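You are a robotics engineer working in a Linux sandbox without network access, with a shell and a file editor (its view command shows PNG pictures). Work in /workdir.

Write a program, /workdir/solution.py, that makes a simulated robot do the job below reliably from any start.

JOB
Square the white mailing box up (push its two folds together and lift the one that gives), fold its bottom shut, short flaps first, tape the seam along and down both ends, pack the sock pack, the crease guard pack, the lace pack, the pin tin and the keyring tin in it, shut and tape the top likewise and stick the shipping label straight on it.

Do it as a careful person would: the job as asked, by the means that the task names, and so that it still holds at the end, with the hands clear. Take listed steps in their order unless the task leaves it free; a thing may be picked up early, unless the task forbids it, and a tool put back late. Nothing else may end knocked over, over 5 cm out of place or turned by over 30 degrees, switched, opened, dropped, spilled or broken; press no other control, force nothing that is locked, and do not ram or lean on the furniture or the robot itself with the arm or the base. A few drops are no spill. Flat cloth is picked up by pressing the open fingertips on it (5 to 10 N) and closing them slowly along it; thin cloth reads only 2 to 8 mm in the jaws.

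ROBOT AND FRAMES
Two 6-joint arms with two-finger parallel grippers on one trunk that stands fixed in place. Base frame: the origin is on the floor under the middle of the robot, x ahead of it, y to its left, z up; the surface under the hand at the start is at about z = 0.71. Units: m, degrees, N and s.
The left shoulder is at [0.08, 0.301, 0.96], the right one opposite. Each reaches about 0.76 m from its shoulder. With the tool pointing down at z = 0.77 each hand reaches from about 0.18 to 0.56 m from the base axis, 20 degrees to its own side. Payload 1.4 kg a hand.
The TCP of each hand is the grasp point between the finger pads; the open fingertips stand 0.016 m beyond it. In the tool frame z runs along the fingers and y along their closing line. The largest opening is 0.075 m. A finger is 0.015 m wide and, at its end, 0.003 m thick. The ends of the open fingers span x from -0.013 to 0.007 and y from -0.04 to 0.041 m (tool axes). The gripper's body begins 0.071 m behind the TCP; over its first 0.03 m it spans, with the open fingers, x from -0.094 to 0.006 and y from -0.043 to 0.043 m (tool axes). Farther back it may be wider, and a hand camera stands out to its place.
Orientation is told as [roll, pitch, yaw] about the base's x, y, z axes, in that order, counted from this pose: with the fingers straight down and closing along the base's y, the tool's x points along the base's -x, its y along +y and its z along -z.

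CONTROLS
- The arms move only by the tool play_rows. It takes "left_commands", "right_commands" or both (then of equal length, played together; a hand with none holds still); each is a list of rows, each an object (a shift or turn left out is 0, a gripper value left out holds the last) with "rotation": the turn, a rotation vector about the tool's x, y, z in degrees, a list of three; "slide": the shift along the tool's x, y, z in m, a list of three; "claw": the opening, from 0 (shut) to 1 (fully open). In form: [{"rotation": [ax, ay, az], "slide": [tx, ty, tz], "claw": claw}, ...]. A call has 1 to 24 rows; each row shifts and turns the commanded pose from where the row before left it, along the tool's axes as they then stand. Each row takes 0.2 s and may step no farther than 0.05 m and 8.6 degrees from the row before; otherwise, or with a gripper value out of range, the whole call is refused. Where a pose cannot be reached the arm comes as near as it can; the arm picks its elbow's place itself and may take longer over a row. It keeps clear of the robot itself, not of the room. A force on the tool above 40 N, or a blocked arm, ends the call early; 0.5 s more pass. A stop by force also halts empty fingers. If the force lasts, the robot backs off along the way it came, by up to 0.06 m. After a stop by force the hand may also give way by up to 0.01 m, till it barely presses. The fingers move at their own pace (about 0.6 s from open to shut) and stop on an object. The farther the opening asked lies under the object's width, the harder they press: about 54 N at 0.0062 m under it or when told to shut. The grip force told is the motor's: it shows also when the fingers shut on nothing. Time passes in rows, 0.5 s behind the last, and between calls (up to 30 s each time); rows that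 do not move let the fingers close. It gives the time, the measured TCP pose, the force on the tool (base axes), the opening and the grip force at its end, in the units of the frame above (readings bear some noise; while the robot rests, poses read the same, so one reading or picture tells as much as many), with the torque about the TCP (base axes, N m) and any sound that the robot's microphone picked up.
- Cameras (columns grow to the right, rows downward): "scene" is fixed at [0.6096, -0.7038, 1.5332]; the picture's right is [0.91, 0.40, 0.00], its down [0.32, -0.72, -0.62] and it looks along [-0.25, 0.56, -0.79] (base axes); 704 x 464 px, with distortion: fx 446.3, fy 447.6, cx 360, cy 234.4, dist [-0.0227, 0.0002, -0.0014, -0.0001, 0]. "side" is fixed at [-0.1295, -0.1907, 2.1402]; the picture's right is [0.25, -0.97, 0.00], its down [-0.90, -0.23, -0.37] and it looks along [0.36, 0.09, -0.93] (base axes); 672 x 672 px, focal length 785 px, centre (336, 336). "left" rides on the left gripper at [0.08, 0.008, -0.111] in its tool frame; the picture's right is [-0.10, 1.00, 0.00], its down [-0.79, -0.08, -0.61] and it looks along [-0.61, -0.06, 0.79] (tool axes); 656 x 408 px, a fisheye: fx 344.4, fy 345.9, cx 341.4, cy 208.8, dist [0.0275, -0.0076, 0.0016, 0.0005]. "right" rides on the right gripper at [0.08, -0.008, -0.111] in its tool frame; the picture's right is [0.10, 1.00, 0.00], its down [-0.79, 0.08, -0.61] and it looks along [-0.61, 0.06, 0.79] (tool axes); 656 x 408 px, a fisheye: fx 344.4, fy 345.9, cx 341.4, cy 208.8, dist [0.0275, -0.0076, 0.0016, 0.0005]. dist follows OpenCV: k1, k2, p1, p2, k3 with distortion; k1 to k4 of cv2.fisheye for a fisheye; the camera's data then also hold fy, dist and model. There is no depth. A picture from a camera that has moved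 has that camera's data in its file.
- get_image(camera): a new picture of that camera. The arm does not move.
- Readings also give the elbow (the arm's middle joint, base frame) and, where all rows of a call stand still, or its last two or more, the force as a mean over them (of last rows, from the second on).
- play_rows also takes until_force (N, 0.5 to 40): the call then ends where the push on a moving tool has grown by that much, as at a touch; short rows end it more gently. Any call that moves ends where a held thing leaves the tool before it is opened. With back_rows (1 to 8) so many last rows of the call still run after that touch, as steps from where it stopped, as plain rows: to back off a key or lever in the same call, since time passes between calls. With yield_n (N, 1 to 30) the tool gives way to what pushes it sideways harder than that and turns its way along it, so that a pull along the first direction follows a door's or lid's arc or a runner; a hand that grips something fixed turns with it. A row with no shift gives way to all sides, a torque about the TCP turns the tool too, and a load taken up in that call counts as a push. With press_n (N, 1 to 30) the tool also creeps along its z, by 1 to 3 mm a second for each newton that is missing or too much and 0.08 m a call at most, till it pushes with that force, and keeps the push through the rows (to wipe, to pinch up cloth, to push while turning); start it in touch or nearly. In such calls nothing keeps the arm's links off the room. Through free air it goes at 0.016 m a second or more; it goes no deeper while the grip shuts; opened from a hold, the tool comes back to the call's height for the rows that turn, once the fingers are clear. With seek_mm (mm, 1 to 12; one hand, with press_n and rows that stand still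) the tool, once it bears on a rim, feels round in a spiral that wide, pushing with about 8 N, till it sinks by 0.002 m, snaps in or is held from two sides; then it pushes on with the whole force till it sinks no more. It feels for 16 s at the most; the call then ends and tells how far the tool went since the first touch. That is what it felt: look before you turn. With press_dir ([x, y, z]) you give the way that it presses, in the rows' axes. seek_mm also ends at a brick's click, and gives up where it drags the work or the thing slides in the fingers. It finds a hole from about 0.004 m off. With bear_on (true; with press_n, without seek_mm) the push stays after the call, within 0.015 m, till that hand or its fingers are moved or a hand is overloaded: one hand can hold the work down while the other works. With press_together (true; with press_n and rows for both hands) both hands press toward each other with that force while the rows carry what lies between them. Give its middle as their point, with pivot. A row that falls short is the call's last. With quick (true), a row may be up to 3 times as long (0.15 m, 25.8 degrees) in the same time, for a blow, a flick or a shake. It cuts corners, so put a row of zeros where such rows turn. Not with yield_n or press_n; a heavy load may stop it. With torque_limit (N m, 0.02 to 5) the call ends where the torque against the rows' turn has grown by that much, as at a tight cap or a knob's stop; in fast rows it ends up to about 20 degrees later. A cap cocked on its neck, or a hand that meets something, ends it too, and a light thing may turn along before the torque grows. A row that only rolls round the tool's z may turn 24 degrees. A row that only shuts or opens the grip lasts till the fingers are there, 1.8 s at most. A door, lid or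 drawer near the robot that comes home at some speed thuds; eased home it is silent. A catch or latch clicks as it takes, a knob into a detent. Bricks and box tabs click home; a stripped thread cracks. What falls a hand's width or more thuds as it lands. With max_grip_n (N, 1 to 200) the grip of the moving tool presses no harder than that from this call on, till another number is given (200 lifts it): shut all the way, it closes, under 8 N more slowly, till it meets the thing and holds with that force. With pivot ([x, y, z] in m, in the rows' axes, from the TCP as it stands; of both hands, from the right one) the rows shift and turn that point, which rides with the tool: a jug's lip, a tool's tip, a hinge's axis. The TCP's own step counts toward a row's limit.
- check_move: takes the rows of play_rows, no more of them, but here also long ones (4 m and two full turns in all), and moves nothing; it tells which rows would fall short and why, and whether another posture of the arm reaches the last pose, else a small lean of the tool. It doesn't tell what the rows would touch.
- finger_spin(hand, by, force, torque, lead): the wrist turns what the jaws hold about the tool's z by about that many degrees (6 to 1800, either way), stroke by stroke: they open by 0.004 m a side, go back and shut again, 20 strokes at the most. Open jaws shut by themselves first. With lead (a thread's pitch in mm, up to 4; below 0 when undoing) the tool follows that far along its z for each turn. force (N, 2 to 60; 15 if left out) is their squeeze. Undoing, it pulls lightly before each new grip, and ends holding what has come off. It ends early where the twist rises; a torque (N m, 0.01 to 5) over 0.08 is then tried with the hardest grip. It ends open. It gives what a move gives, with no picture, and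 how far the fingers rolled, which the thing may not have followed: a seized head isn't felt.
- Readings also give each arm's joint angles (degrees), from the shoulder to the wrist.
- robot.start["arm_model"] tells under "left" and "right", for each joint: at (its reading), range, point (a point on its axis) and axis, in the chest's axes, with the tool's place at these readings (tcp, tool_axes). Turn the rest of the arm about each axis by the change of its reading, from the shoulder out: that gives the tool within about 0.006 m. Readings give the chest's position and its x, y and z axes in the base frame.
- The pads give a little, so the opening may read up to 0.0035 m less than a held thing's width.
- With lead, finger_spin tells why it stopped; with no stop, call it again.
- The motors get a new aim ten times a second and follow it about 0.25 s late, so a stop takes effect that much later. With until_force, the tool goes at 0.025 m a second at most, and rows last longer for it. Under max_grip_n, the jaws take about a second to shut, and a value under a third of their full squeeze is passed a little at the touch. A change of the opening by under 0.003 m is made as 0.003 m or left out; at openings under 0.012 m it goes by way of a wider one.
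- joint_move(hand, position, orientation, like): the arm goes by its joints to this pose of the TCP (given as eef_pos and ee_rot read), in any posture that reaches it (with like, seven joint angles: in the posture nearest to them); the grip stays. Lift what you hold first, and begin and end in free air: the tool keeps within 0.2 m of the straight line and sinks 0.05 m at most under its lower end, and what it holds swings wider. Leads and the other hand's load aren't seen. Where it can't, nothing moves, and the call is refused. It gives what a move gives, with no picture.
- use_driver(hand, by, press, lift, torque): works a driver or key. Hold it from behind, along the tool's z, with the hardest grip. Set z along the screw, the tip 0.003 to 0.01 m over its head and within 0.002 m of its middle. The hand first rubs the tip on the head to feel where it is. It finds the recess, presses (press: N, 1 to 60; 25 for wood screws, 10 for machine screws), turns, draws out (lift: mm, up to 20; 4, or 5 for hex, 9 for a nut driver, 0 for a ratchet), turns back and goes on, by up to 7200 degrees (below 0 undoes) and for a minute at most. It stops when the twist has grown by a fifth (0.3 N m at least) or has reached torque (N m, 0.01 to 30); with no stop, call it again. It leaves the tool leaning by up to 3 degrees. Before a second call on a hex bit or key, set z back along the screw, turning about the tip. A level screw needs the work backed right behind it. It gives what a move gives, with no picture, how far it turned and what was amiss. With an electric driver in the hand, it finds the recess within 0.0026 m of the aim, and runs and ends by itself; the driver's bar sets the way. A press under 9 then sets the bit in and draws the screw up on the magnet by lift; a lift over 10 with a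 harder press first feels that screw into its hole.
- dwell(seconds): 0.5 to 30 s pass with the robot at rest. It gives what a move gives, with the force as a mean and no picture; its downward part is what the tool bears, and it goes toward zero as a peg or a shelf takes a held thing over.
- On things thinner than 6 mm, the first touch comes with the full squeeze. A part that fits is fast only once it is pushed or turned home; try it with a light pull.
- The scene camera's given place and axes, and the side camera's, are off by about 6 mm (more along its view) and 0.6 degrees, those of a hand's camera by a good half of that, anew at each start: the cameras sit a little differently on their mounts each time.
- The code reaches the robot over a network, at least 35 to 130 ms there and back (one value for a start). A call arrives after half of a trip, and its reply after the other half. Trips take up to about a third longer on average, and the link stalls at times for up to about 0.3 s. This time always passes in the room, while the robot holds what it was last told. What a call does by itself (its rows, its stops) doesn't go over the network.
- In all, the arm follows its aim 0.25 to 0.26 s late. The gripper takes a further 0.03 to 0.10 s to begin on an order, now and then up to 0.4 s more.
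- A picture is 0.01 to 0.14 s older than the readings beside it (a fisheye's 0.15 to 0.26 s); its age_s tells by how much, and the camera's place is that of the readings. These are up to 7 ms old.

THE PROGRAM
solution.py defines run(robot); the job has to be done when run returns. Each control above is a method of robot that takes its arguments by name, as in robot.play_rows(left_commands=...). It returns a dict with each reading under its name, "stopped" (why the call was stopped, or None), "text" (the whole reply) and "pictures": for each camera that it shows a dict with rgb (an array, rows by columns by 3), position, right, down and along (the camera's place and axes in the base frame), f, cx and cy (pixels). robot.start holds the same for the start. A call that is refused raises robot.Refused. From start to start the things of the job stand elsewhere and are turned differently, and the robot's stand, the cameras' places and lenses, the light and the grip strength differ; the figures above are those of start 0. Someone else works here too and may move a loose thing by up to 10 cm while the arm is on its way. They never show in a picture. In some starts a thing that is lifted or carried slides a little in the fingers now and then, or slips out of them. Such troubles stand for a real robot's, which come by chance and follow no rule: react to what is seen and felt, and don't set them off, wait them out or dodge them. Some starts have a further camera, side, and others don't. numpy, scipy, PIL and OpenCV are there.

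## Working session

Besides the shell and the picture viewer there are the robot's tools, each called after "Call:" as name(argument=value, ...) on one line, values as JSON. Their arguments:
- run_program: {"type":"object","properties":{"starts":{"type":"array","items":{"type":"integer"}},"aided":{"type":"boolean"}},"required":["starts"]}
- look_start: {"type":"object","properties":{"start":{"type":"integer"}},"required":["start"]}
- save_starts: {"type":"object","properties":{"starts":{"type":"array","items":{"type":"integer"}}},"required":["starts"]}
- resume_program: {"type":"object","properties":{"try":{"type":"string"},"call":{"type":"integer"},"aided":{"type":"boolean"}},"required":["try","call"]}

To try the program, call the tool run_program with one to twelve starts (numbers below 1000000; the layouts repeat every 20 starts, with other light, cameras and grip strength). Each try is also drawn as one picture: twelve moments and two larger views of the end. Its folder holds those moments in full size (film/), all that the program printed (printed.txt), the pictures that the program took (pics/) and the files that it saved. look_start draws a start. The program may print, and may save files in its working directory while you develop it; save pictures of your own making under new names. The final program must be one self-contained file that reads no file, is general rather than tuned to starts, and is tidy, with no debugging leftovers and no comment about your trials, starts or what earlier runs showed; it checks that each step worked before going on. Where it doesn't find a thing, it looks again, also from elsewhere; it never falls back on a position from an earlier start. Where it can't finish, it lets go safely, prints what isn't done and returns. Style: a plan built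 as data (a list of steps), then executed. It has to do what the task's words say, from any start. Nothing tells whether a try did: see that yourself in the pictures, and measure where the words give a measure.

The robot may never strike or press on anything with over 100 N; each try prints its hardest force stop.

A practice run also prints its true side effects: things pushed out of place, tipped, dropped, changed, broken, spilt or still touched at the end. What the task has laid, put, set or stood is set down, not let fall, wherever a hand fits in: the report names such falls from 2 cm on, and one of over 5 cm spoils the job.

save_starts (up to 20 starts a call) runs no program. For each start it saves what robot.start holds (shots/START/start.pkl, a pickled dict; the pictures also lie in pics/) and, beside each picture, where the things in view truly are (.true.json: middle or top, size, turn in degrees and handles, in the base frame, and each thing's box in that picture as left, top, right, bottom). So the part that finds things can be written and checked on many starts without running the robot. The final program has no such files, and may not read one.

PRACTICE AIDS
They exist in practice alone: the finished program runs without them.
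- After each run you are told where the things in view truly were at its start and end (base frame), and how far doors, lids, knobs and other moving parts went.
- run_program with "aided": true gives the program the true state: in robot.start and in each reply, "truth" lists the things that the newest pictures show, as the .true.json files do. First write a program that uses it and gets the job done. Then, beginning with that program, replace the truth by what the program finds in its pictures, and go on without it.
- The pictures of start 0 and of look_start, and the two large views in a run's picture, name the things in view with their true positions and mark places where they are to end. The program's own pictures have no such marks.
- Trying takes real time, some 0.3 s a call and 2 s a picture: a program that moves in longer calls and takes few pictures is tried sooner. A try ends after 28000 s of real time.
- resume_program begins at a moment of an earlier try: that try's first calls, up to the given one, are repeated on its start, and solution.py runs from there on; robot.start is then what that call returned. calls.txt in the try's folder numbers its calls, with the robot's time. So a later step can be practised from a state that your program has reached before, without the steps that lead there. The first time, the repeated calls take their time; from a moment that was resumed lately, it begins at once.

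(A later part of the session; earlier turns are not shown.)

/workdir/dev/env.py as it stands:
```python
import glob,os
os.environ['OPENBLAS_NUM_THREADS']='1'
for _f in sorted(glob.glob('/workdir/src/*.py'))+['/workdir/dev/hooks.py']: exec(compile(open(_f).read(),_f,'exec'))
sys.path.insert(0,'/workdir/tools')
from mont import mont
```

```bash
cd /workdir; cat src/40_room.py src/50_moves.py src/60_box.py
```

```text
# ---------------------------------------------------------------- shapes of the box, the arms and the room

CARD = 0.0035
LENGTH, WIDTH, HEIGHT, FLAP = 0.24, 0.17, 0.101, 0.0865
LEFT, RIGHT, NEAR, FAR = (1, 0), (-1, 0), (0, 1), (0, -1)
SHORT_SIDES, LONG_SIDES = (LEFT, RIGHT), (NEAR, FAR)
DECK = (HEIGHT + CARD) / 2


class Block:
    def __init__(self, pose, size):
        self.pose, self.half = pose, np.array(size, float) / 2

    def moved(self, pose):
        return Block(pose @ self.pose, 2 * self.half)

    def points(self, spacing=0.03):
        counts = 2 + (2 * self.half / spacing).astype(int)
        return self.pose(triple(*np.meshgrid(*map(np.linspace, -self.half, self.half, counts))).reshape(-1, 3))


def block_between(low, high):
    return Block(Pose((np.array(low) + high) / 2), np.array(high) - low)


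def distances(blocks, points):
    """Signed distance of each point from the nearest block."""
    nearest = np.ones(points.shape[:-1])
    for block in blocks:
        beyond = np.abs((points - block.pose.p) @ block.pose.R) - block.half
        x, y, z = np.moveaxis(beyond, -1, 0)
        outside = np.sqrt(np.maximum(x, 0) ** 2 + np.maximum(y, 0) ** 2 + np.maximum(z, 0) ** 2)
        nearest = np.minimum(nearest, outside + np.minimum(np.maximum(np.maximum(x, y), z), 0))
    return nearest


class Box:
    """The mailing box. Its pose lies in its middle, with x along the length and z through the open ends.

    A side is (±1, 0) for a short wall and (0, ±1) for a long one; an end is -1 or 1, along z.
    `corner` is the angle between the walls, and a flap's angle is 0 when it is straight and 90 when it is shut."""

    def __init__(self, pose, corner=90.0):
        self.pose, self.corner = pose, corner
        self.flaps = {(side, end): 0.0 for side in SHORT_SIDES + LONG_SIDES for end in (-1, 1)}

    def at(self, pose):
        other = Box(pose, self.corner)
        other.flaps = dict(self.flaps)
        return other

    def folded(self, sides, angle, end=1):
        other = self.at(self.pose)
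        other.flaps.update({(side, end): angle for side in sides})
        return other

    def upright(self):
        """The same box, told with its z up and its x to the left."""
        x, z = np.sign(self.pose.R[1, 0]), np.sign(self.pose.R[2, 2])
        other = Box(self.pose @ Pose(R=np.diag([x, x * z, z])), 90 + z * (self.corner - 90))
        other.flaps = {(side, end): self.flaps[(x * side[0], x * z * side[1]), z * end] for side, end in self.flaps}
        return other

    def wall(self, side):
        """The middle of a wall's inner face, with x along the wall and y outward; its length and its height."""
        across = vec(cos(self.corner), sin(self.corner), 0)
        along = across * side[0] if side[0] else -X * side[1]
        centre = side[0] * LENGTH / 2 * X + side[1] * WIDTH / 2 * across
        frame = Pose(centre, np.column_stack([-along, cross(Z, -along), Z]))
        return self.pose @ frame, WIDTH if side[0] else LENGTH, HEIGHT - 2 * CARD * abs(side[0])

    def flap(self, side, end, angle=None):
        """The middle of a flap's crease, with x along the crease, y outward and z toward the flap's edge."""
        frame, _, height = self.wall(side)
        angle = self.flaps[side, end] if angle is None else angle
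        return frame @ Pose((0, CARD / 2, end * height / 2), ry(90 - 90 * end) @ rx(angle))

    def blocks(self):
        out = []
        for side in SHORT_SIDES + LONG_SIDES:
            frame, length, height = self.wall(side)
            out.append(Block(frame @ Pose(CARD / 2 * Y), (length, CARD, height)))
            out += [Block(self.flap(side, end) @ Pose(FLAP / 2 * Z), (length, CARD, FLAP)) for end in (-1, 1)]
        return out

    def points(self):
        return np.vstack([block.points() for block in self.blocks()])


ROBOT_BLOCKS = [block_between((-0.2, -0.38, 0.76), (0.165, 0.38, 0.87)), block_between((-0.2, -0.08, 0.7), (0.08, 0.08, 1.7))]
# Balls that fill the hand, as x, y, z in the tool's axes and a radius; a finger's y counts from its pad.
FINGER_BALLS = np.array([(-0.009, 0.001, 0.012, 0.004), (0.003, 0.001, 0.012, 0.004), (-0.014, 0.005, -0.006, 0.006),
                         (0.002, 0.005, -0.006, 0.006), (-0.027, 0.01, -0.03, 0.01), (-0.002, 0.01, -0.03, 0.01),
                         (-0.073, 0.017, -0.06, 0.014), (-0.04, 0.017, -0.06, 0.014), (-0.006, 0.017, -0.06, 0.014)])
HAND_BALLS = np.array([(x, y, -0.085, 0.016) for x in (-0.08, -0.044, -0.008) for y in (-0.03, 0.03)]
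                      + [(-0.044, 0, z, 0.033) for z in (-0.11, -0.14, -0.175)] + [(0.025, 0, -0.11, 0.012), (0.08, 0, -0.111, 0.023)])
TIP_BALLS = 8


class Balls:
    """Balls that fill a thing: their centres, for one or many of its poses, and their radii."""

    def __init__(self, centres, radii):
        self.centres, self.radii = centres, radii

    def without_tips(self):
        return Balls(self.centres[..., TIP_BALLS:, :], self.radii[TIP_BALLS:])

    def seen_from(self, pose):
        back = pose.inverse()
        return Balls(self.centres @ np.swapaxes(back.R, -1, -2) + back.p[..., None, :], self.radii)

    def clear_of(self, blocks):
        return np.min(distances(blocks, self.centres) - self.radii, axis=-1)

    def apart_from(self, other):
        a, b = self.centres, other.centres
        squares = dot(a, a)[..., None] + dot(b, b)[..., None, :] - 2 * a @ np.swapaxes(b, -1, -2)
        return np.min(np.sqrt(np.maximum(squares, 0)) - self.radii[:, None] - other.radii, axis=(-1, -2))


def arm_balls(arm, q, width, held=None):
    """An arm from the fingertips to the elbow, with the balls of a held thing (tool axes and radius)."""
    tool, points, axes = chain(arm.hand, q + arm.offsets)
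    fingers = np.repeat(FINGER_BALLS + (0, width / 2, 0, 0), 2, axis=0)
    fingers[::2, 1] *= -1
    hand = np.vstack([fingers, HAND_BALLS] + ([] if held is None else [held]))
    elbow, wrist, neck = (points[..., k:k + 1, :] for k in (2, 3, 4))
    centres = np.concatenate([hand[:, :3] @ np.swapaxes(tool.R, -1, -2) + tool.p[..., None, :],
                              neck + 0.066 * SIDE[arm.hand] * axes[..., 4:5, :], (neck + wrist) / 2,
                              wrist + np.linspace(0, 1, 6)[:, None] * (elbow - wrist)], axis=-2)
    return Balls(centres @ arm.base.R.T + arm.base.p, np.concatenate([hand[:, 3], [0.04, 0.04], np.full(6, 0.046)]))


def touching(point, inward, R, width=0.0):
    """The tool pose whose fingertips, centred on a point of a surface, just touch that surface."""
    reach = 0.01 * np.abs(dot(R[..., 0], inward)) + (width / 2 + 0.003) * np.abs(dot(R[..., 1], inward))
    return Pose(point - rotated(R, TIP) - times(reach, inward), R)


def search(score, low, high, count=500, rounds=7):
    """The parameters between low and high with the best score, and that score. score takes rows of parameters."""
    random = np.random.default_rng(0)
    low, high = np.array(low, float), np.array(high, float)
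    tried = random.uniform(low, high, (3 * count, len(low)))
    scores = score(tried)
    for k in range(rounds):
        best = np.argsort(-scores)[:max(3, 24 >> k)]
        fresh = tried[random.choice(best, count)] + random.normal(size=(count, len(low))) * (high - low) * 0.12 * 0.68 ** k
        fresh = np.clip(fresh, low, high)
        tried, scores = np.vstack([tried[best], fresh]), np.concatenate([scores[best], score(fresh)])
    return tried[np.argmax(scores)], scores.max()


# ---------------------------------------------------------------- the workplace and free moves in it

class Bench:
    """The robot with what it knows of its workplace."""

    def __init__(self, body):
        self.body = body
        self.fixtures = []
        self.things = {}
        self.box = None
        self.held = {hand: None for hand in HANDS}

    def obstacles(self, *without):
        blocks = ROBOT_BLOCKS + self.fixtures + [b for name, thing in self.things.items() if name not in without for b in thing.blocks()]
        return blocks if 'box' in without or self.box is None else blocks + self.box.blocks()

    def balls(self, hand, q=None, width=None):
        """The arm with what it holds, where it stands unless joint angles are given."""
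        arm = self.body.arms[hand]
        return arm_balls(arm, arm.goal if q is None else q, arm.width if width is None else width, self.held[hand])

    def route(self, hand, goal, other):
        """A free path of joint angles to `goal`, straight or by way of two detours."""
        start, blocks = self.body.arms[hand].goal, self.obstacles()
        share = np.linspace(0, 1, 31)
        tents = np.array([np.interp(share, (0, 1 / 3, 2 / 3, 1), peak) for peak in ((0, 1, 0, 0), (0, 0, 1, 0))]).T

        def paths(detours):
            return start + share[:, None] * (goal - start) + tents @ detours.reshape(-1, 2, 6)

        def room(q):
            balls = self.balls(hand, q)
            return np.minimum(balls.clear_of(blocks), balls.apart_from(other) - 0.01)

        first, last = room(np.array([start, goal])) - 0.002
        wanted = np.minimum(0.025, np.minimum(first + 0.06 * share, last + 0.06 * (1 - share)))

        def score(detours):
            q = paths(detours)
            lack = np.maximum(wanted - room(q), np.maximum(-1.5 - joint_margin(q), 0) / 100).clip(0).max(axis=1)
            return -lack - np.abs(detours).mean(axis=1) * 1e-4

        detours = np.zeros(12)
        if score(detours[None])[0] < 0:
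            span = np.tile(vec(35, 40, 50, 50, 40, 40), 2)
            detours, best = search(score, -span, span, count=120)
            if best < -0.014:
                raise Failed(f'the {hand} hand finds no free way')
        path = paths(detours)[0]
        effort = np.cumsum(np.r_[0, np.max(np.abs(np.diff(path, axis=0)) / JOINT_PACE, axis=1) + 1e-6])
        at = np.linspace(0, effort[-1], int(np.ceil(effort[-1])) + 1)[1:]
        return np.column_stack([np.interp(at, effort, column) for column in path.T] + [0 * at] * 3)

    def travel(self, targets, **options):
        """Bring the hands to poses in free air, together where they stay apart."""
        body = self.body
        goals = {hand: body.states(hand, [pose])[0, :6] for hand, pose in targets.items()}
        standing = {hand: self.balls(hand) for hand in HANDS}
        order = sorted(goals, key=lambda hand: -self.balls(hand, goals[hand]).apart_from(standing[OTHER[hand]]))
        paths = {}
        for hand in order:
            paths[hand] = self.route(hand, goals[hand], standing[OTHER[hand]])
            standing[hand] = self.balls(hand, goals[hand])
        turns = [{hand: path} for hand, path in paths.items()]
        if len(paths) == 2:
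            left, right = (self.balls(hand, stretched([body.arms[hand].state, *paths[hand]], 30)[:, :6]) for hand in HANDS)
            if left.apart_from(right).min() > min(0.04, standing['left'].apart_from(standing['right']) - 0.002):
                turns = [paths]
        for moves in turns:
            if not body.play(moves, **options):
                raise Failed(f'a move through free air was stopped: {body.interrupted}')

    def retire(self, hands=HANDS):
        self.travel({hand: placed(hand, *REST) for hand in hands})

    def posture(self, hand, poses, boxes, axes, freedom, width=0.0, others=None):
        """The tool axes that leave the arm most room in `poses(axes)`, a pose for each of some states of the box.

        They differ from `axes` by no more than the angles of `freedom` about the tool's y, x and z."""
        arm, room = self.body.arms[hand], self.obstacles('box')
        scenes = [box.blocks() for box in boxes]
        others = self.balls(OTHER[hand]) if others is None else others

        def turned(rows):
            return axes @ ry(rows[..., 0]) @ rx(rows[..., 1]) @ rz(rows[..., 2])

        def score(rows):
            q = arm.roughly(poses(turned(rows)[:, None]))
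            balls = self.balls(hand, q, width)
            rest = balls.without_tips()
            own = np.stack([Balls(rest.centres[:, k], rest.radii).clear_of(scene) for k, scene in enumerate(scenes)], axis=1)
            margins = joint_margin(q) / 12, rest.clear_of(room) / 0.02, own / 0.008, balls.apart_from(others) / 0.025
            return np.minimum(np.min(np.broadcast_arrays(*margins), axis=(0, 2)), 1) - np.hypot(rows[:, 0], rows[:, 1]) / 100 - np.abs(rows[:, 2]) / 1000

        best, margin = search(score, -np.array(freedom), freedom, count=100)
        note('posture', hand, best.round(), margin) #DEV
        if margin < -0.8:
            raise Failed(f'the {hand} hand finds no posture for its work')
        return turned(best)


# ---------------------------------------------------------------- turning the box over

CLAMP_FORCE, CLAMP_WIDTH, CLAMP_LEAN = 8.0, 0.05, 15.0


def resting_height(R):
    """How high the middle of the box is when it rests with these axes: on a wall, on its top flaps or on its bottom."""
    if abs(R[2, 2]) < 0.7:
        return TABLE + WIDTH / 2 + CARD
    return TABLE + HEIGHT / 2 + (FLAP if R[2, 2] < 0 else CARD)


def clamp_path(bench, hand, poses, share, spot):
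    """Tool poses that keep both fingertips on a short wall while the box passes through `poses`.

    The fingertips grip only while they stand nearly square on the card."""
    arm = bench.body.arms[hand]
    end = np.sign(poses[0].axis(0)[1]) * SIDE[hand]
    blocks, own = bench.obstacles('box'), bench.box.at(Pose()).blocks()

    def tools(rows, at=slice(None)):
        spin, first, bulge, last = rows.T[..., None]
        lean = first + (last - first) * share[at] + 4 * bulge * share[at] * (1 - share[at])
        R = poses[at].R @ rx(spin) @ ry(np.clip(lean, -CLAMP_LEAN, CLAMP_LEAN) - 90 * end)
        return touching(poses[at](spot + end * (LENGTH / 2 + CARD) * X), -end * poses[at].axis(0), R, CLAMP_WIDTH)

    def score(rows, at=slice(None, None, 4)):
        q = arm.roughly(tools(rows, at))
        balls = bench.balls(hand, q, CLAMP_WIDTH)
        margins = joint_margin(q) / 8, balls.clear_of(blocks) / 0.015, balls.without_tips().seen_from(poses[at]).clear_of(own) / 0.008
        return np.min(margins, axis=(0, 2)) - np.abs(np.diff(q, axis=1)).max(axis=(1, 2)) / 300

    span = vec(180, CLAMP_LEAN, 8, CLAMP_LEAN)
    best, margin = search(score, -span, span, count=120)
    note('clamp', hand, best, margin) #DEV
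    return tools(best[None])[0]


def carry_box(bench, goal, spot):
    """Clamp the box between both hands, at a spot of its short walls, and bring it to a pose, just above the table."""
    body, start = bench.body, bench.box.pose
    distance, angle = start.gap(goal)
    share = np.r_[0, np.linspace(0, 1, 4 * int(max(angle / 9, distance / 0.03, 1)) + 3), 1]
    steps = [start.toward(goal, s) for s in share]
    points = bench.box.at(Pose()).points()
    heights = [TABLE - step(points)[:, 2].min() + step.p[2] + 0.006 for step in steps]
    poses = Pose([(*step.p[:2], z) for step, z in zip(steps, [start.p[2], *heights[1:-1], goal.p[2]])], np.array([step.R for step in steps]))
    paths = {hand: clamp_path(bench, hand, poses, share, spot) for hand in HANDS}
    inward = {hand: -SIDE[hand] * np.sign(start.axis(0)[1]) * poses.axis(0) for hand in HANDS}
    push = {hand: CLAMP_FORCE * inward[hand] + 0.55 * Z for hand in HANDS}
    bench.travel({hand: paths[hand][0].shifted(-0.02 * inward[hand][0]) for hand in HANDS}, claw=CLAMP_WIDTH)
    body.settle(HANDS)
    body.move({hand: paths[hand][0] for hand in HANDS}, step=0.008)
    body.move({hand: paths[hand][0] for hand in HANDS}, {hand: push[hand][0] for hand in HANDS}, rest=2)
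    body.must(body.follow({hand: paths[hand][1:] for hand in HANDS}, {hand: push[hand][1:] for hand in HANDS}))
    contacts('carried') #DEV
    body.move({hand: paths[hand][-1].shifted(-0.002 * Z) for hand in HANDS}, rest=1)
    body.move({hand: paths[hand][-1].shifted(-0.025 * inward[hand][-1]) for hand in HANDS}, step=0.006)
    bench.box.pose = goal


def roll_box(bench, centre, way=1):
    """Tip the box over by a quarter turn. The fingertips press toward the face that comes up, so that its weight helps."""
    start = bench.box.pose
    axes = turn(90 * way * start.axis(0) * np.sign(start.axis(0)[1])) @ start.R
    carry_box(bench, Pose((*centre[:2], resting_height(axes)), axes), (start.R[2] + axes[2]) * (0, 0.03, 0.012))


def shift_box(bench, centre, direction):
    """Set the upright box down at a place, its length in a direction."""
    carry_box(bench, Pose((*centre[:2], bench.box.pose.p[2]), rz(direction)), 0.02 * Z)
```

```bash
cd /workdir; cat dev/hooks.py; cat dev/t1.py; cat dev/x12.py; cat dev/x26.py; cat tools/build.py
```

```text
# ================= DEV ONLY
import os,sys,pickle,time,glob,json,traceback
np.set_printoptions(precision=3,suppress=True,linewidth=200)
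_G=globals()
class _P(pickle.Pickler):
    def persistent_id(s,o):
        if isinstance(o,type) and _G.get(o.__name__) is o and o.__module__==_P.__module__: return o.__name__
class _U(pickle.Unpickler):
    def persistent_load(s,n): return _G[n]
def pdump(o,f):
    with open(f,'wb') as h: _P(h).dump(o)
def pload(f):
    with open(f,'rb') as h: return _U(h).load()
class Spy:
    def __init__(s,robot):
        s.r=robot; s.start=robot.start; s.Refused=robot.Refused; s.last=robot.start; s.truth={}; s.n=0; s.note(robot.start); s.body=None; s.extra={}
        s.log='/workdir/state/%d_%d.log'%(time.time(),os.getpid())
    def __reduce__(s): return (dict,())
    def note(s,r):
        for t in r.get('truth') or []: s.truth[t['name'].replace('white mailing ','')]=t
    def __getattr__(s,name):
        f=getattr(s.r,name)
        def g(**kw):
            r=f(**kw); s.note(r); s.n+=1
            if 'time' in r:
                s.last=r
                if s.body is not None: s.dump()
            ex={k:v for k,v in r.items() if not(k.endswith(('_eef_pos','_ee_rot','_ft_force','_ft_torque','_width','_grip_force','_joint angles','_elbow','_mean force')) or k in('stopped','text','time','truth','pictures','chest position','chest axes','taken') or 'allow a turn' in k or (k,str(v))==('heard','rip') or k=='stops so far')}
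            if ex or r.get('stopped'): print('  !!',s.n,r.get('time'),name,ex,r.get('stopped'))
            return r
        return g
    def dump(s):
        import io
        b=io.BytesIO(); _P(b).dump((s.body,s.extra)); r=s.last
        with open(s.log,'ab') as h: pickle.dump((np.r_[r['left_eef_pos'],r['right_eef_pos']],r['time'],s.n,b.getvalue()),h)
def mark(body,tag): body.robot.dump(); print('== MARK',tag,'call',body.robot.n,'time',body.robot.last['time'],flush=True)
def load_state(spy):
    import io
    best=None; here=np.r_[spy.start['left_eef_pos'],spy.start['right_eef_pos']]
    for f in sorted(glob.glob('/workdir/state/*.log'))[::-1][:60]:
        with open(f,'rb') as h:
            while True:
                try: p,t,n,b=pickle.load(h)
                except Exception: break
                d=np.abs(p-here).max()+abs(t-spy.start['time'])*1e-3
                if best is None or d<=best[0]-(0 if best[3]==f else 1e-9): best=(d,n,b,f)
        if best and best[0]<3e-4: break
    if best is None or best[0]>0.008: body,extra,n=pload(glob.glob('/workdir/state/*_t64.pkl')[0])[0],{},41; assert abs(spy.start['time']-64)<1,best and best[0]
    else: body,extra=_U(io.BytesIO(best[2])).load(); n=best[1]
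    body.sounds=[]; body.robot=spy; spy.n=n; spy.body=body; spy.extra=extra
    for a in body.arms.values(): a.read(spy.start)
    print('== RESUMED',n); return body,extra
def tell(body,tag='',hands=HANDS):
    for h in hands:
        a=body.arms[h]; g=body.goal(h); p=a.pose
        print('  ',tag,h[0],'at',p.p,'err mm',((p.p-g.p)*1000).round(1),'deg',turn_vector(p.R@g.R.T).round(1),'dq',(a.q-a.goal).round(1),'F',a.force,'w',a.width)
def box_truth(body,tag=''):
    T=body.robot.truth; b=T.get('box',{}); g=lambda n:'%.0f'%T['box '+n]['now'] if 'box '+n in T else '?'
    print(' ',tag,'| box',b.get('centre'),b.get('yaw'),b.get('tilt'),'sq',g('right wall'),*[e[0].upper()+':'+','.join(g(f'{w} {e} flap') for w in('left','right','front','back')) for e in('bottom','top')])
def gaze(body,hand,target,dist,az,el,px=(330,110),rolls=range(-180,180,15)):
    """tool pose that puts target at pixel px, camera at dist from target in direction az/el"""
    arm=body.arms[hand]; d=vec(cos(az)*cos(el),sin(az)*cos(el),sin(el)); c=np.array(target)+dist*d
    b=(np.array(px)-[341,209])/345.; r=np.linalg.norm(b); ray=arm.mount.R@np.r_[b*np.sin(r)/r,np.cos(r)]
    A=axes_from(ray,X); best=None
    for ro in rolls:
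        R=turn(-d*ro)@axes_from(-d,-Z if el<80 else -X)@A.T
        P=Pose(c-R@arm.mount.p,R); m=joint_margin(arm.roughly(P))
        low=min(P((0,y,0.016))[2] for y in(-.04,.04)); low=min(low,*(P((-0.094,y,-0.071))[2] for y in(-.04,.04)))
        if low<0.80: m-=100
        if best is None or m>best[0]: best=(m,P,ro)
    return best
def crop(v,c,half=60,s=5,g=0.7,step=10):
    x0,y0=int(c[0]-half),int(c[1]-half)
    M=np.array([[s,0,-x0*s],[0,s,-y0*s]],float)
    im=cv2.warpAffine(cv2.cvtColor(v.rgb,cv2.COLOR_RGB2BGR),M,(2*half*s,2*half*s),flags=cv2.INTER_CUBIC); im=(255*(im/255.)**g).astype(np.uint8)
    for k in range(-(-x0//step)*step,x0+2*half,step): cv2.line(im,((k-x0)*s,0),((k-x0)*s,6),(0,255,255)); k%(2*step) or cv2.putText(im,str(k),((k-x0)*s-12,18),0,0.4,(0,255,255))
    for k in range(-(-y0//step)*step,y0+2*half,step): cv2.line(im,(0,(k-y0)*s),(6,(k-y0)*s),(0,255,255)); k%(2*step) or cv2.putText(im,str(k),(8,(k-y0)*s+4),0,0.4,(0,255,255))
    return im,(lambda p:tuple(np.round((np.array(p)-[x0,y0])*s).astype(int).tolist()))
def tri(obs):
    A=np.zeros((3,3));b=np.zeros(3)
    for v,px in obs:
        r=v.pose.R@v.bearings(np.array(px,float)); P=np.eye(3)-np.outer(r,r); A+=P; b+=P@v.pose.p
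    p=np.linalg.solve(A,b); return p,[np.linalg.norm(v.project(p)-px).round(1) for v,px in obs]
class Film(list):
    def __init__(s,body): s.body=body
    def __call__(s,n,tag=''):
        b=s.body; v=b.look(n); v.tag=tag; v.hands={h:b.pose(h) for h in HANDS}; v.truth=dict(b.robot.truth); s.append(v); pdump(list(s),'views.pkl'); return v
def est_force(body,h):
    a=body.arms[h]; tool,pts,ax=chain(h,a.q); J=cross(ax,tool(TIP)-pts); tau=(inverse(h,a.aim)-a.q)*STIFFNESS; w=1/(DEAD_BAND*STIFFNESS)
    return np.linalg.lstsq(J*w[:,None],tau*w,rcond=None)[0]
def tips(body): return ' '.join('%s %s F%s'%(h[0],body.pose(h)(TIP),est_force(body,h).round(1)) for h in HANDS)
def room0():
    card=Block(Pose((0.50,0.03,0.71),ry(32))@Pose((0.05,0,0.15)),(0.1,0.42,0.3))
    return [block_between((0.16,-1,0.6),(1,1,0.71)),card,block_between((0.2,0.2,0.7),(0.5,0.45,0.716)),block_between((0.23,0.225,0.7),(0.48,0.43,0.755)),
        block_between((0.2,-0.585,0.7),(0.55,-0.295,0.716)),block_between((0.345,-0.41,0.7),(0.455,-0.30,0.772)),block_between((0.21,-0.395,0.7),(0.52,-0.37,0.765)),block_between((0.33,-0.565,0.7),(0.45,-0.46,0.792))]+ROBOT_BLOCKS
SIDES={'left':(1,0),'right':(-1,0),'front':(0,-1),'back':(0,1)}
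def truth_box(T,guess=None,say=True):
    T={k:t for k,t in T.items()}; obs=[]; box=Box(Pose())
    for n in ('box right wall','box left wall'):
        if n in T: box.corner=180-T[n]['now']
    if 'box back wall' in T: box.corner=T['box back wall']['now']
    if guess is not None: box.flaps=dict(guess.flaps)
    for n,sd in SIDES.items():
        k='box' if n=='front' else f'box {n} wall'
        if k in T: obs.append((box.wall(sd)[0](CARD/2*Y),T[k]['centre']))
        for e,en in ((-1,'bottom'),(1,'top')):
            k=f'box {n} {en} flap'
            if k in T: box.flaps[sd,e]=T[k]['now']; obs.append((box.flap(sd,e)((0,0,FLAP/2)),T[k]['centre']))
    a,b=(np.array(v) for v in zip(*obs)); r,rs=Rotation.align_vectors(b-b.mean(0),a-a.mean(0)); R=r.as_matrix()
    box.pose=Pose(b.mean(0)-R@a.mean(0),R)
    if say: print('   box',box.pose.p,'u',R[:,0].round(2),'w',R[:,2].round(2),'yaw %.1f corner %.1f'%(heading(R[:,0]),box.corner),'fit mm %.1f/%d'%(np.abs(box.pose(a)-b).max()*1000,len(a)),*[e+':'+','.join('%.0f'%box.flaps[sd,k] for sd in SIDES.values()) for e,k in(('B',-1),('T',1))])
    return box
def see(bench,snap,tag='',cams=('scene','side')):
    spy=bench.body.robot; spy.truth={}
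    for c in cams:
        if c in spy.start['pictures'] or c in bench.body.fixed or c in HANDS: snap(c,tag)
    print(' ',tag,end=''); bench.box=truth_box(spy.truth,bench.box); return bench.box
def get_bench(spy):
    body,extra=load_state(spy)
    if 'bench' not in extra:
        b=extra['bench']=Bench(body); b.fixtures=room0()[:-2]
    return extra['bench'],body,extra
def new_bench(spy):
    body=Body(spy); spy.body=body; b=Bench(body); b.fixtures=room0()[:-2]; spy.extra['bench']=b; spy.extra['views']=None
    survey(body); return b,body,spy.extra
DEV={}
def fmt(a):
    if isinstance(a,(float,np.floating)): return '%.4g'%a
    return str(a)
def note(*a,look=0,cams=('scene',),verbose=0):
    if 'snap' not in DEV or verbose>DEV.get('v',0): return
    print(' ',*map(fmt,a),end='' if look else '\n')
    if look:
        spy=DEV['spy']; spy.truth={}
        for c in cams: DEV['snap'](c,str(a[0]))
        try: return truth_box(spy.truth)
        except Exception as e: print(' no box',e)
def setup(robot,new=False):
    spy=Spy(robot); box0=truth_box(spy.truth,say=False) if new else None
    bench,body,extra=(new_bench if new else get_bench)(spy)
    if new: bench.box=box0
    DEV.update(spy=spy,snap=Film(body),bench=bench); return spy,bench,body,DEV['snap']
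def true_box(tag='',up=True):
    b=DEV['bench']; b.box=None; see(b,DEV['snap'],tag)
    if up and abs(b.box.pose.R[2,2])>0.7: b.box=b.box.upright()
    return b.box
def contacts(tag):
    if 'snap' not in DEV: return
    spy=DEV['spy']; spy.truth={}; DEV['snap']('scene',tag); b=truth_box(spy.truth,say=False); body=DEV['bench'].body; o=[]
    for h in HANDS:
        w=b.wall((int(np.sign(b.pose.R[1,0]*SIDE[h])),0))[0]; P=body.pose(h); o+=[h[0],(w.inverse()(P(TIP))*1000).round(0),(P.R.T@-w.axis(1))[:2].round(2),body.arms[h].force[1]]
    print(' ',tag,*o,'c',b.pose.p,'u',b.pose.R[:,0].round(2),'rot %.0f cor %.0f'%(angle_of(b.pose.R[0,2],-b.pose.R[2,2]),b.corner))
def offline(run_dir,call):
    import io
    t=float([l for l in open(run_dir+'/calls.txt') if l.split()[0]==str(call)][0].split()[1])
    for f in sorted(glob.glob('/workdir/state/*.log'))[::-1]:
        with open(f,'rb') as h:
            while True:
                try: p,tt,n,b=pickle.load(h)
                except Exception: break
                if abs(n-call)<60 and abs(tt-t)<0.11: return _U(io.BytesIO(b)).load()[1]['bench']

Arm.contact=TIP; Arm.push=np.zeros(3)
class Dry:
    """perfect robot for offline checks"""
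    Refused=KeyError
    def __init__(s,bench): s.b=bench; s.t=0; s.w={h:bench.body.arms[h].width for h in HANDS}; s.n=0; s.log=[]; bench.body.robot=s; bench.body.sounds=[]
    def reply(s):
        r={'stopped':None,'heard':'rip snap'}; s.n+=1
        for h,a in s.b.body.arms.items():
            P=forward(h,a.goal); e=Rotation.from_matrix(P.R@np.diag([-1.,1,-1])).as_euler('xyz',degrees=True)
            r.update({h+'_eef_pos':P.p,h+'_ee_rot':e,h+'_joint angles':np.insert(a.goal,2,0),h+'_width':s.w[h],h+'_ft_force':-a.push,h+'_ft_torque':0*Z})
        s.log.append({h:(a.goal.copy(),s.w[h]) for h,a in s.b.body.arms.items()}); return r
    def play_rows(s,**kw):
        for h in HANDS:
            for r in kw.get(h+'_commands',[]): s.w[h]=r.get('claw',s.w[h]/0.075)*0.075
        s.t+=0.5+0.2*max(len(kw.get(h+'_commands',[])) for h in HANDS); return s.reply()
    def dwell(s,seconds): s.t+=seconds; return s.reply()
def dry(run_dir,call):
    b=offline(run_dir,call); d=Dry(b)
    def n(*a,look=0,cams=0): print(' ',*map(fmt,a),('| t %.0f margins '%d.t+' '.join('%.0f'%joint_margin(x.goal) for x in b.body.arms.values())+' apart %.3f'%b.balls('left').apart_from(b.balls('right'))) if look else '')
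    _G['note']=n; _G['contacts']=lambda *a:0; return b
def dry(run_dir,call,quiet=False):
    b=offline(run_dir,call); d=Dry(b); W=d.worst={}
    def n(*a,look=0,cams=0,verbose=0):
        if not quiet and not verbose:
            print(' ',*map(fmt,a),('| t %.0f '%d.t+' '.join('%s %.0f'%kv for kv in W.items())) if look else '')
            if look: W.clear()
    play=_G.setdefault('_play',Body.play)
    def p(s,goals,claw=None,**kw):
        count=max(len(x) for x in goals.values()); B={}
        def low(k,v): W[k]=min(W.get(k,999),float(np.min(v)))
        for h,a in s.arms.items():
            q=stretched([a.state,*goals.get(h,[a.state])],count)[:,:6]; B[h]=b.balls(h,q)
            if h in goals: low('j'+h[0],joint_margin(q)); low('room'+h[0],1000*B[h].without_tips().clear_of(ROBOT_BLOCKS+b.fixtures))
        low('apart',1000*B['left'].apart_from(B['right'])); return play(s,goals,claw,**kw)
    Body.play=p; _G['note']=n; _G['contacts']=lambda *a:0; return b

def spring_force(self, shift):
    """The force that shifts the point of contact by so much against the soft joints."""
    tool, points, axes = chain(self.hand, self.goal)
    levers = cross(axes, tool(self.contact) - points)
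    return np.linalg.solve(levers.T @ (np.radians(1 / STIFFNESS)[:, None] * levers), shift)

Arm.spring_force=spring_force

GUN0=Pose((0.3996,-0.3551,0.745))
C=('scene','side')
def room1(bench):
    bench.fixtures=room0()[:5]+room0()[7:8]
    bench.things['gun']=Gun(GUN0)

def peek(bench,snap,tag):
    body=bench.body; box=bench.box
    m,P,ro=max((gaze(body,'left',box.pose((0.124,0,0.02)),d,az,el,px=(150,200)) for d in (.3,.36) for az in (80,100,120) for el in (25,40)),key=lambda t:min(t[0],10)+100*min(0.03,bench.balls('left',body.arms['left'].roughly(t[1])).clear_of(bench.obstacles()))*10)
    bench.travel({'left':P},rest=3); snap('left',tag)
exec(open('/workdir/dev/env.py').read()); exec(open('/workdir/dev/x26.py').read())
b=dry('/workdir/runs/063_start40',160); print(b.box.pose.p,heading(b.box.pose.axis(0))); go(b,False)
def run(robot):
    spy,bench,body,snap=setup(robot,new=True); mark(body,'surveyed')
    try: square_box(bench)
    except Failed as e: print('FAILED',e); note('x',look=1,cams=('scene','left','right')); return
    body.call('dwell',seconds=1); true_box('free'); mark(body,'squared')
    roll_box(bench,(0.335,-0.03))
    bench.retire(); true_box('end'); mark(body,'end')
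def go(bench,live=True):
    body=bench.body; DEV['v']=1
    tape_seam(bench); bench.retire(['right']); note('taped',look=1,cams=C)
    if live: peek(bench,DEV['snap'],'wall'); mark(body,'taped')
    DEV['v']=0
    pass_gun(bench,'right'); put_gun_back(bench,GUN0); bench.retire(); note('done',look=1,cams=C)
    if live: mark(body,'done')
def run(robot):
    spy,bench,body,snap=setup(robot); true_box('start'); go(bench)
import sys,glob
parts=[open(f).read() for f in sorted(glob.glob('/workdir/src/*.py'))]
for f in sys.argv[1:]: parts.append(open('/workdir/dev/'+f).read())
open('/workdir/solution.py','w').write(''.join(parts)); compile(''.join(parts),'s','exec')
```

```bash
cd /workdir; cat src/55_square.py src/62_flaps.py
```

```text
# ---------------------------------------------------------------- squaring the flat box up

def tip_at(point, R):
    return Pose(point - rotated(R, TIP), R)


class Folds:
    """The ground plan of the lying box: the origin is under the fold that stays down, y points away from the other."""

    def __init__(self, box):
        along = unit(box.pose.axis(0) * (1, 1, 0))
        corner = box.wall((0, -1))[0].p + LENGTH / 2 * along
        self.frame = Pose((*corner[:2], TABLE), rz(heading(along) - 90))

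    def slide(self, by):
        self.frame = self.frame @ Pose(by * Y)

    def tool(self, y, z, tilt):
        """Shut fingers whose inner edge is at this place, the hand leaning to the left by `tilt`."""
        R = tool_axes(-tilt)
        edge = -0.003 * R[:, 1] * (1 if y > -0.05 else -1)
        return self.frame @ tip_at(vec(0, y, z) - edge, R)

    def stop(self, tilt):
        """The left fingertips, standing on the table against the fold that stays down."""
        return self.tool(0, 0.006 * sin(tilt), tilt)

    def force(self, y, z):
        return self.frame.R @ vec(0, y, z)

    @staticmethod
    def rising(angle):
        """Where the fold that gives is, when its wall has come up by this angle."""
        return vec(-LENGTH - WIDTH * cos(angle), CARD + WIDTH * sin(angle))


def tip_gap(body):
    return np.linalg.norm(body.pose('left')(TIP) - body.pose('right')(TIP))


def squeeze_folds(body, folds, far, force, tilts, **options):
    way = unit(vec(0, CARD) - far)
    push = {'left': folds.force(-force * way[0], -3), 'right': folds.force(*force * way)}
    body.must(body.move({'left': folds.stop(tilts[0]), 'right': folds.tool(*far, tilts[1])}, push, step=0.008, swing=3, **options))


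def part_folds(bench, folds, height):
    """Push the folds together, lifting the one that gives, until the walls part. Gives their angle.

    The fingertips' edges must bear on the middle of the folds: on the outer corners they would hold the box shut."""
    body, span = bench.body, LENGTH + WIDTH
    folds.slide(0.006)
    beside = partial(folds.tool, -span - 0.014)
    bench.travel({'left': folds.stop(30).shifted(0.05 * Z), 'right': beside(0.05, 0)}, claw=0)
    body.move({'left': folds.stop(30).shifted(0.012 * Z), 'right': beside(0.012, 0)})
    body.settle(HANDS)
    body.move({'left': folds.stop(30), 'right': beside(0, 0)}, dict.fromkeys(HANDS, -3 * Z), step=0.005, rest=1)
    height += np.clip(body.pose('right')(TIP)[2] - TABLE, -0.003, 0.003)
    note('touch', body.pose('left')(TIP)[2] - TABLE - 0.0015, body.pose('right')(TIP)[2] - TABLE) #DEV
    body.move({'right': beside(height, 0)}, step=0.005)
    body.settle(['right'], 0.0007)
    body.move({'right': folds.tool(-span, height, 0)}, step=0.004)
    squeeze_folds(body, folds, vec(-span, height), 5, (30, 0), rest=1)
    lifted = vec(-span * cos(7), height + span * sin(7))
    squeeze_folds(body, folds, lifted, 6, (30, 0))
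    squeeze_folds(body, folds, lifted, 7, (30, -35), rest=1)
    flat = tip_gap(body)
    for force in (11, 14, 17, 20, 23):
        squeeze_folds(body, folds, lifted, force, (30, -35), rest=3)
        note('press', force, flat - tip_gap(body), body.arms['left'].force[1], body.arms['right'].force[1]) #DEV
        if body.arms['left'].force[1] - body.arms['right'].force[1] < 8:
            raise Failed('the fingertips slipped off the folds')
        if flat - tip_gap(body) > 0.0025:
            return 20.0
    raise Failed('the folds did not give')


def raise_walls(body, folds, start):
    """Carry the fold that gives along its arc to well past square."""
    for angle in np.linspace(start, 108, 8)[1:]:
        force = np.interp(angle, (20, 40, 60, 100), (10, 7, 5, 4))
        squeeze_folds(body, folds, folds.rising(angle), force, (np.interp(angle, (40, 100), (30, 52)), np.interp(angle, (20, 90), (-35, -22))))
    body.move({'right': folds.tool(*folds.rising(108), -22)}, {'right': folds.force(2, -10)}, rest=1)
    body.move({'left': folds.tool(0.07, 0.06, 52)})
    body.move({'left': folds.tool(0.17, 0.15, 52)})


def bend_over(body, folds, start, seconds):
    """With the right fingertips on the risen fold, hold the walls far past square, so that the creases take a set."""
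    arm = body.arms['right']
    arc = [folds.tool(*folds.rising(angle), -22) for angle in np.arange(start, 137, 3)]
    body.follow({'right': arc}, {'right': folds.force(1.5, -10)}, rest=1)
    note('bent', (folds.frame.inverse()(arm.pose(TIP))), arm.force) #DEV
    body.call('dwell', seconds=seconds)
    folds.slide(np.clip(folds.frame.inverse()(arm.pose(TIP))[1] - folds.rising(135)[0] + 0.003, -0.03, 0.06))
    body.follow({'right': [folds.tool(*folds.rising(angle) + (0, 0.002), -22) for angle in np.arange(135, 89, -4)]})
    body.move({'right': folds.tool(*folds.rising(90) + (-0.03, 0.03), -22)})


def square_box(bench, height=0.0095):
    folds = Folds(bench.box)
    angle = part_folds(bench, folds, height)
    note('parted', angle, look=1) #DEV
    raise_walls(bench.body, folds, angle)
    note('raised', look=1) #DEV
    bend_over(bench.body, folds, 108, 16)


# ---------------------------------------------------------------- folding the flaps

FLAP_SET, OVER_BEND, TUCK = 0.61, 153.0, 50.0
SEAM_WIDTH, SEAM_FORCE = 0.046, 13.0


def leaning(toward, angle, camera):
    """Tool axes of a hand that points down and leans toward a side, with its camera on a given side."""
    return axes_from(-Z * cos(angle) - unit(toward) * sin(angle), camera)


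def between(first, last, step):
    return np.linspace(first, last, int(np.max(np.abs(np.subtract(last, first))) / step) + 2)


class Sweep(NamedTuple):
    """Shut fingertips that follow an upper flap round its crease, `aside` from the flap's middle."""
    box: Box
    side: tuple
    axes: np.ndarray
    aside: np.ndarray = 0 * Z

    def inward(self, angles):
        return -self.box.flap(self.side, 1, angles).axis(1)

    def poses(self, angles, gap=0.0):
        spot = self.box.flap(self.side, 1, angles)((0, CARD / 2 + gap, 0.068)) + self.aside
        return touching(spot, self.inward(angles), self.axes)

    def reached(self, tool):
        angles = np.arange(-90.0, 170.0)
        return angles[np.argmin(np.linalg.norm(self.poses(angles)(TIP) - tool(TIP), axis=-1))]


def sweep_flaps(body, sweeps, limits, force):
    """Push flaps, one for each hand, to their limits, evenly so that the light box stays where it is.

    A hand that lags gets more force and no farther aim, since its fingertips would slide down to the crease."""
    aims = {hand: sweep.box.flaps[sweep.side, 1] for hand, sweep in sweeps.items()}
    starts, forces = dict(aims), dict.fromkeys(sweeps, force)
    body.move({hand: sweep.poses(aims[hand]) for hand, sweep in sweeps.items()}, step=0.008)
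    for _ in range(36):
        reached = {hand: sweep.reached(body.pose(hand)) for hand, sweep in sweeps.items()}
        note('sweep', *aims.values(), '|', *reached.values(), '|', *forces.values()) #DEV
        behind = min((angle for hand, angle in reached.items() if angle < limits[hand] - 4), default=None)
        if behind is None:
            return
        paths, pushes = {}, {}
        for hand, sweep in sweeps.items():
            forces[hand] = np.clip(forces[hand] + np.clip((aims[hand] - reached[hand] - 2) / 5, -1, 1), force / 2, 2.2 * force)
            angles = np.linspace(aims[hand], np.clip(behind + (10 if behind < 55 else 22), aims[hand], limits[hand]), 4)[1:]
            paths[hand], aims[hand] = sweep.poses(angles), angles[-1]
            pushes[hand] = times(forces[hand] * np.clip((angles - starts[hand]) / 15, 0, 1), sweep.inward(angles))
        body.must(body.follow(paths, pushes))
    raise Failed('a flap is jammed')


def crease_flaps(bench, sweeps, limits, force):
    """Fold two opposite flaps in, hold them until their creases take a set, and let them spring back."""
    body = bench.body
    bench.travel({hand: sweep.poses(bench.box.flaps[sweep.side, 1], 0.02) for hand, sweep in sweeps.items()}, claw=0)
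    body.settle(HANDS, 0.003)
    sweep_flaps(body, sweeps, limits, force)
    note('creased', look=1) #DEV
    body.call('dwell', seconds=10)
    clear = {hand: FLAP_SET * limit - 10 for hand, limit in limits.items()}
    body.follow({hand: sweep.poses(between(limits[hand], clear[hand], 10), 0.004) for hand, sweep in sweeps.items()})
    body.move({hand: sweep.poses(clear[hand], 0.02) for hand, sweep in sweeps.items()})
    for hand, sweep in sweeps.items():
        bench.box = bench.box.folded([sweep.side], FLAP_SET * (limits[hand] - 3))


def fold_short_flaps(bench, left_limit=OVER_BEND):
    """Bent far enough into the box, a short flap comes back to lie flat."""
    outward = {hand: SIDE[hand] * bench.box.pose.axis(0) for hand in HANDS}
    sweeps = {hand: Sweep(bench.box, side, leaning(outward[hand], 30, outward[hand])) for hand, side in zip(HANDS, SHORT_SIDES)}
    crease_flaps(bench, sweeps, {'left': left_limit, 'right': OVER_BEND}, 3.5)


def fold_long_flaps(bench):
    along, toward = bench.box.pose.axis(0), bench.box.pose.axis(1)
    sweeps = {'left': Sweep(bench.box, NEAR, leaning(along + 0.6 * toward, 36, along)),
              'right': Sweep(bench.box, FAR, leaning(-along - 0.25 * toward, 36, -along))}
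    crease_flaps(bench, sweeps, dict.fromkeys(HANDS, 88.0), 6.0)


def pinched(box, angles, axes):
    """The right hand's pose on the right corner of the far flap; `axes` count from the flap's."""
    return box.flap(FAR, 1, angles) @ Pose((LENGTH / 2 - 0.022, 0, FLAP - 0.016), axes)


def tuck_far_flap(bench):
    """Turn the far flap over the left short one, which the left hand holds flat; from then on it keeps that flap down.

    A push with one hand would send the box away, so the right hand pinches the flap and turns it."""
    body, box = bench.body, bench.box
    angles, toward = np.linspace(0, TUCK, 4), box.pose.axis(1)
    boxes = [box.folded([FAR], angle) for angle in angles]
    axes = bench.posture('right', partial(pinched, box, angles), boxes, axes_from(vec(-sin(45), 0, -cos(45)), -Z), (35, 0, 0), 0.01)
    short, grip = Sweep(box, LEFT, leaning(toward, 10, toward), 0.04 * toward), pinched(box, 0.0, axes)
    bench.travel({'right': grip @ Pose(-0.045 * Z), 'left': short.poses(box.flaps[LEFT, 1], 0.025)}, claw={'left': 0, 'right': 0.03})
    body.settle(['right'])
    body.move({'right': grip}, step=0.012)
    body.grip(['right'], 0)
    sweep_flaps(body, {'left': short}, {'left': 98.0}, 3.5)
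    body.must(body.follow({'right': pinched(box, between(0, TUCK, 4), axes)}, {'right': -3 * Z}, rest=2))
    body.call('dwell', seconds=8)
    body.follow({'right': pinched(box, between(TUCK, FLAP_SET * TUCK, 5), axes)})
    body.grip(['right'], 0.02)
    body.move({'left': short.poses(90.0, 0.05), 'right': body.goal('right') @ Pose(-0.05 * Z)}, step=0.012)
    bench.box = box.folded([LEFT], 86.0).folded([FAR], FLAP_SET * TUCK)


def press_seam(bench, place):
    """With one finger on each long flap, the right hand presses both shut, `place` to the right of the middle."""
    body, box = bench.body, bench.box
    outward = -box.pose.axis(0)
    shut = touching(box.pose((-place, 0, DECK)), -Z, leaning(outward, 14, outward))
    bench.travel({'right': shut.shifted(0.07 * Z)}, claw=0.066)
    body.settle(['right'])
    body.move({'right': shut.shifted(0.04 * Z)}, step=0.01)
    body.move({'right': shut.shifted(0.022 * Z)}, {'right': -SEAM_FORCE / 2 * Z}, step=0.005, claw=SEAM_WIDTH)
    body.move({'right': shut}, {'right': -SEAM_FORCE * Z}, step=0.005, rest=2)
    bench.box = box.folded(LONG_SIDES, 90.0)
```

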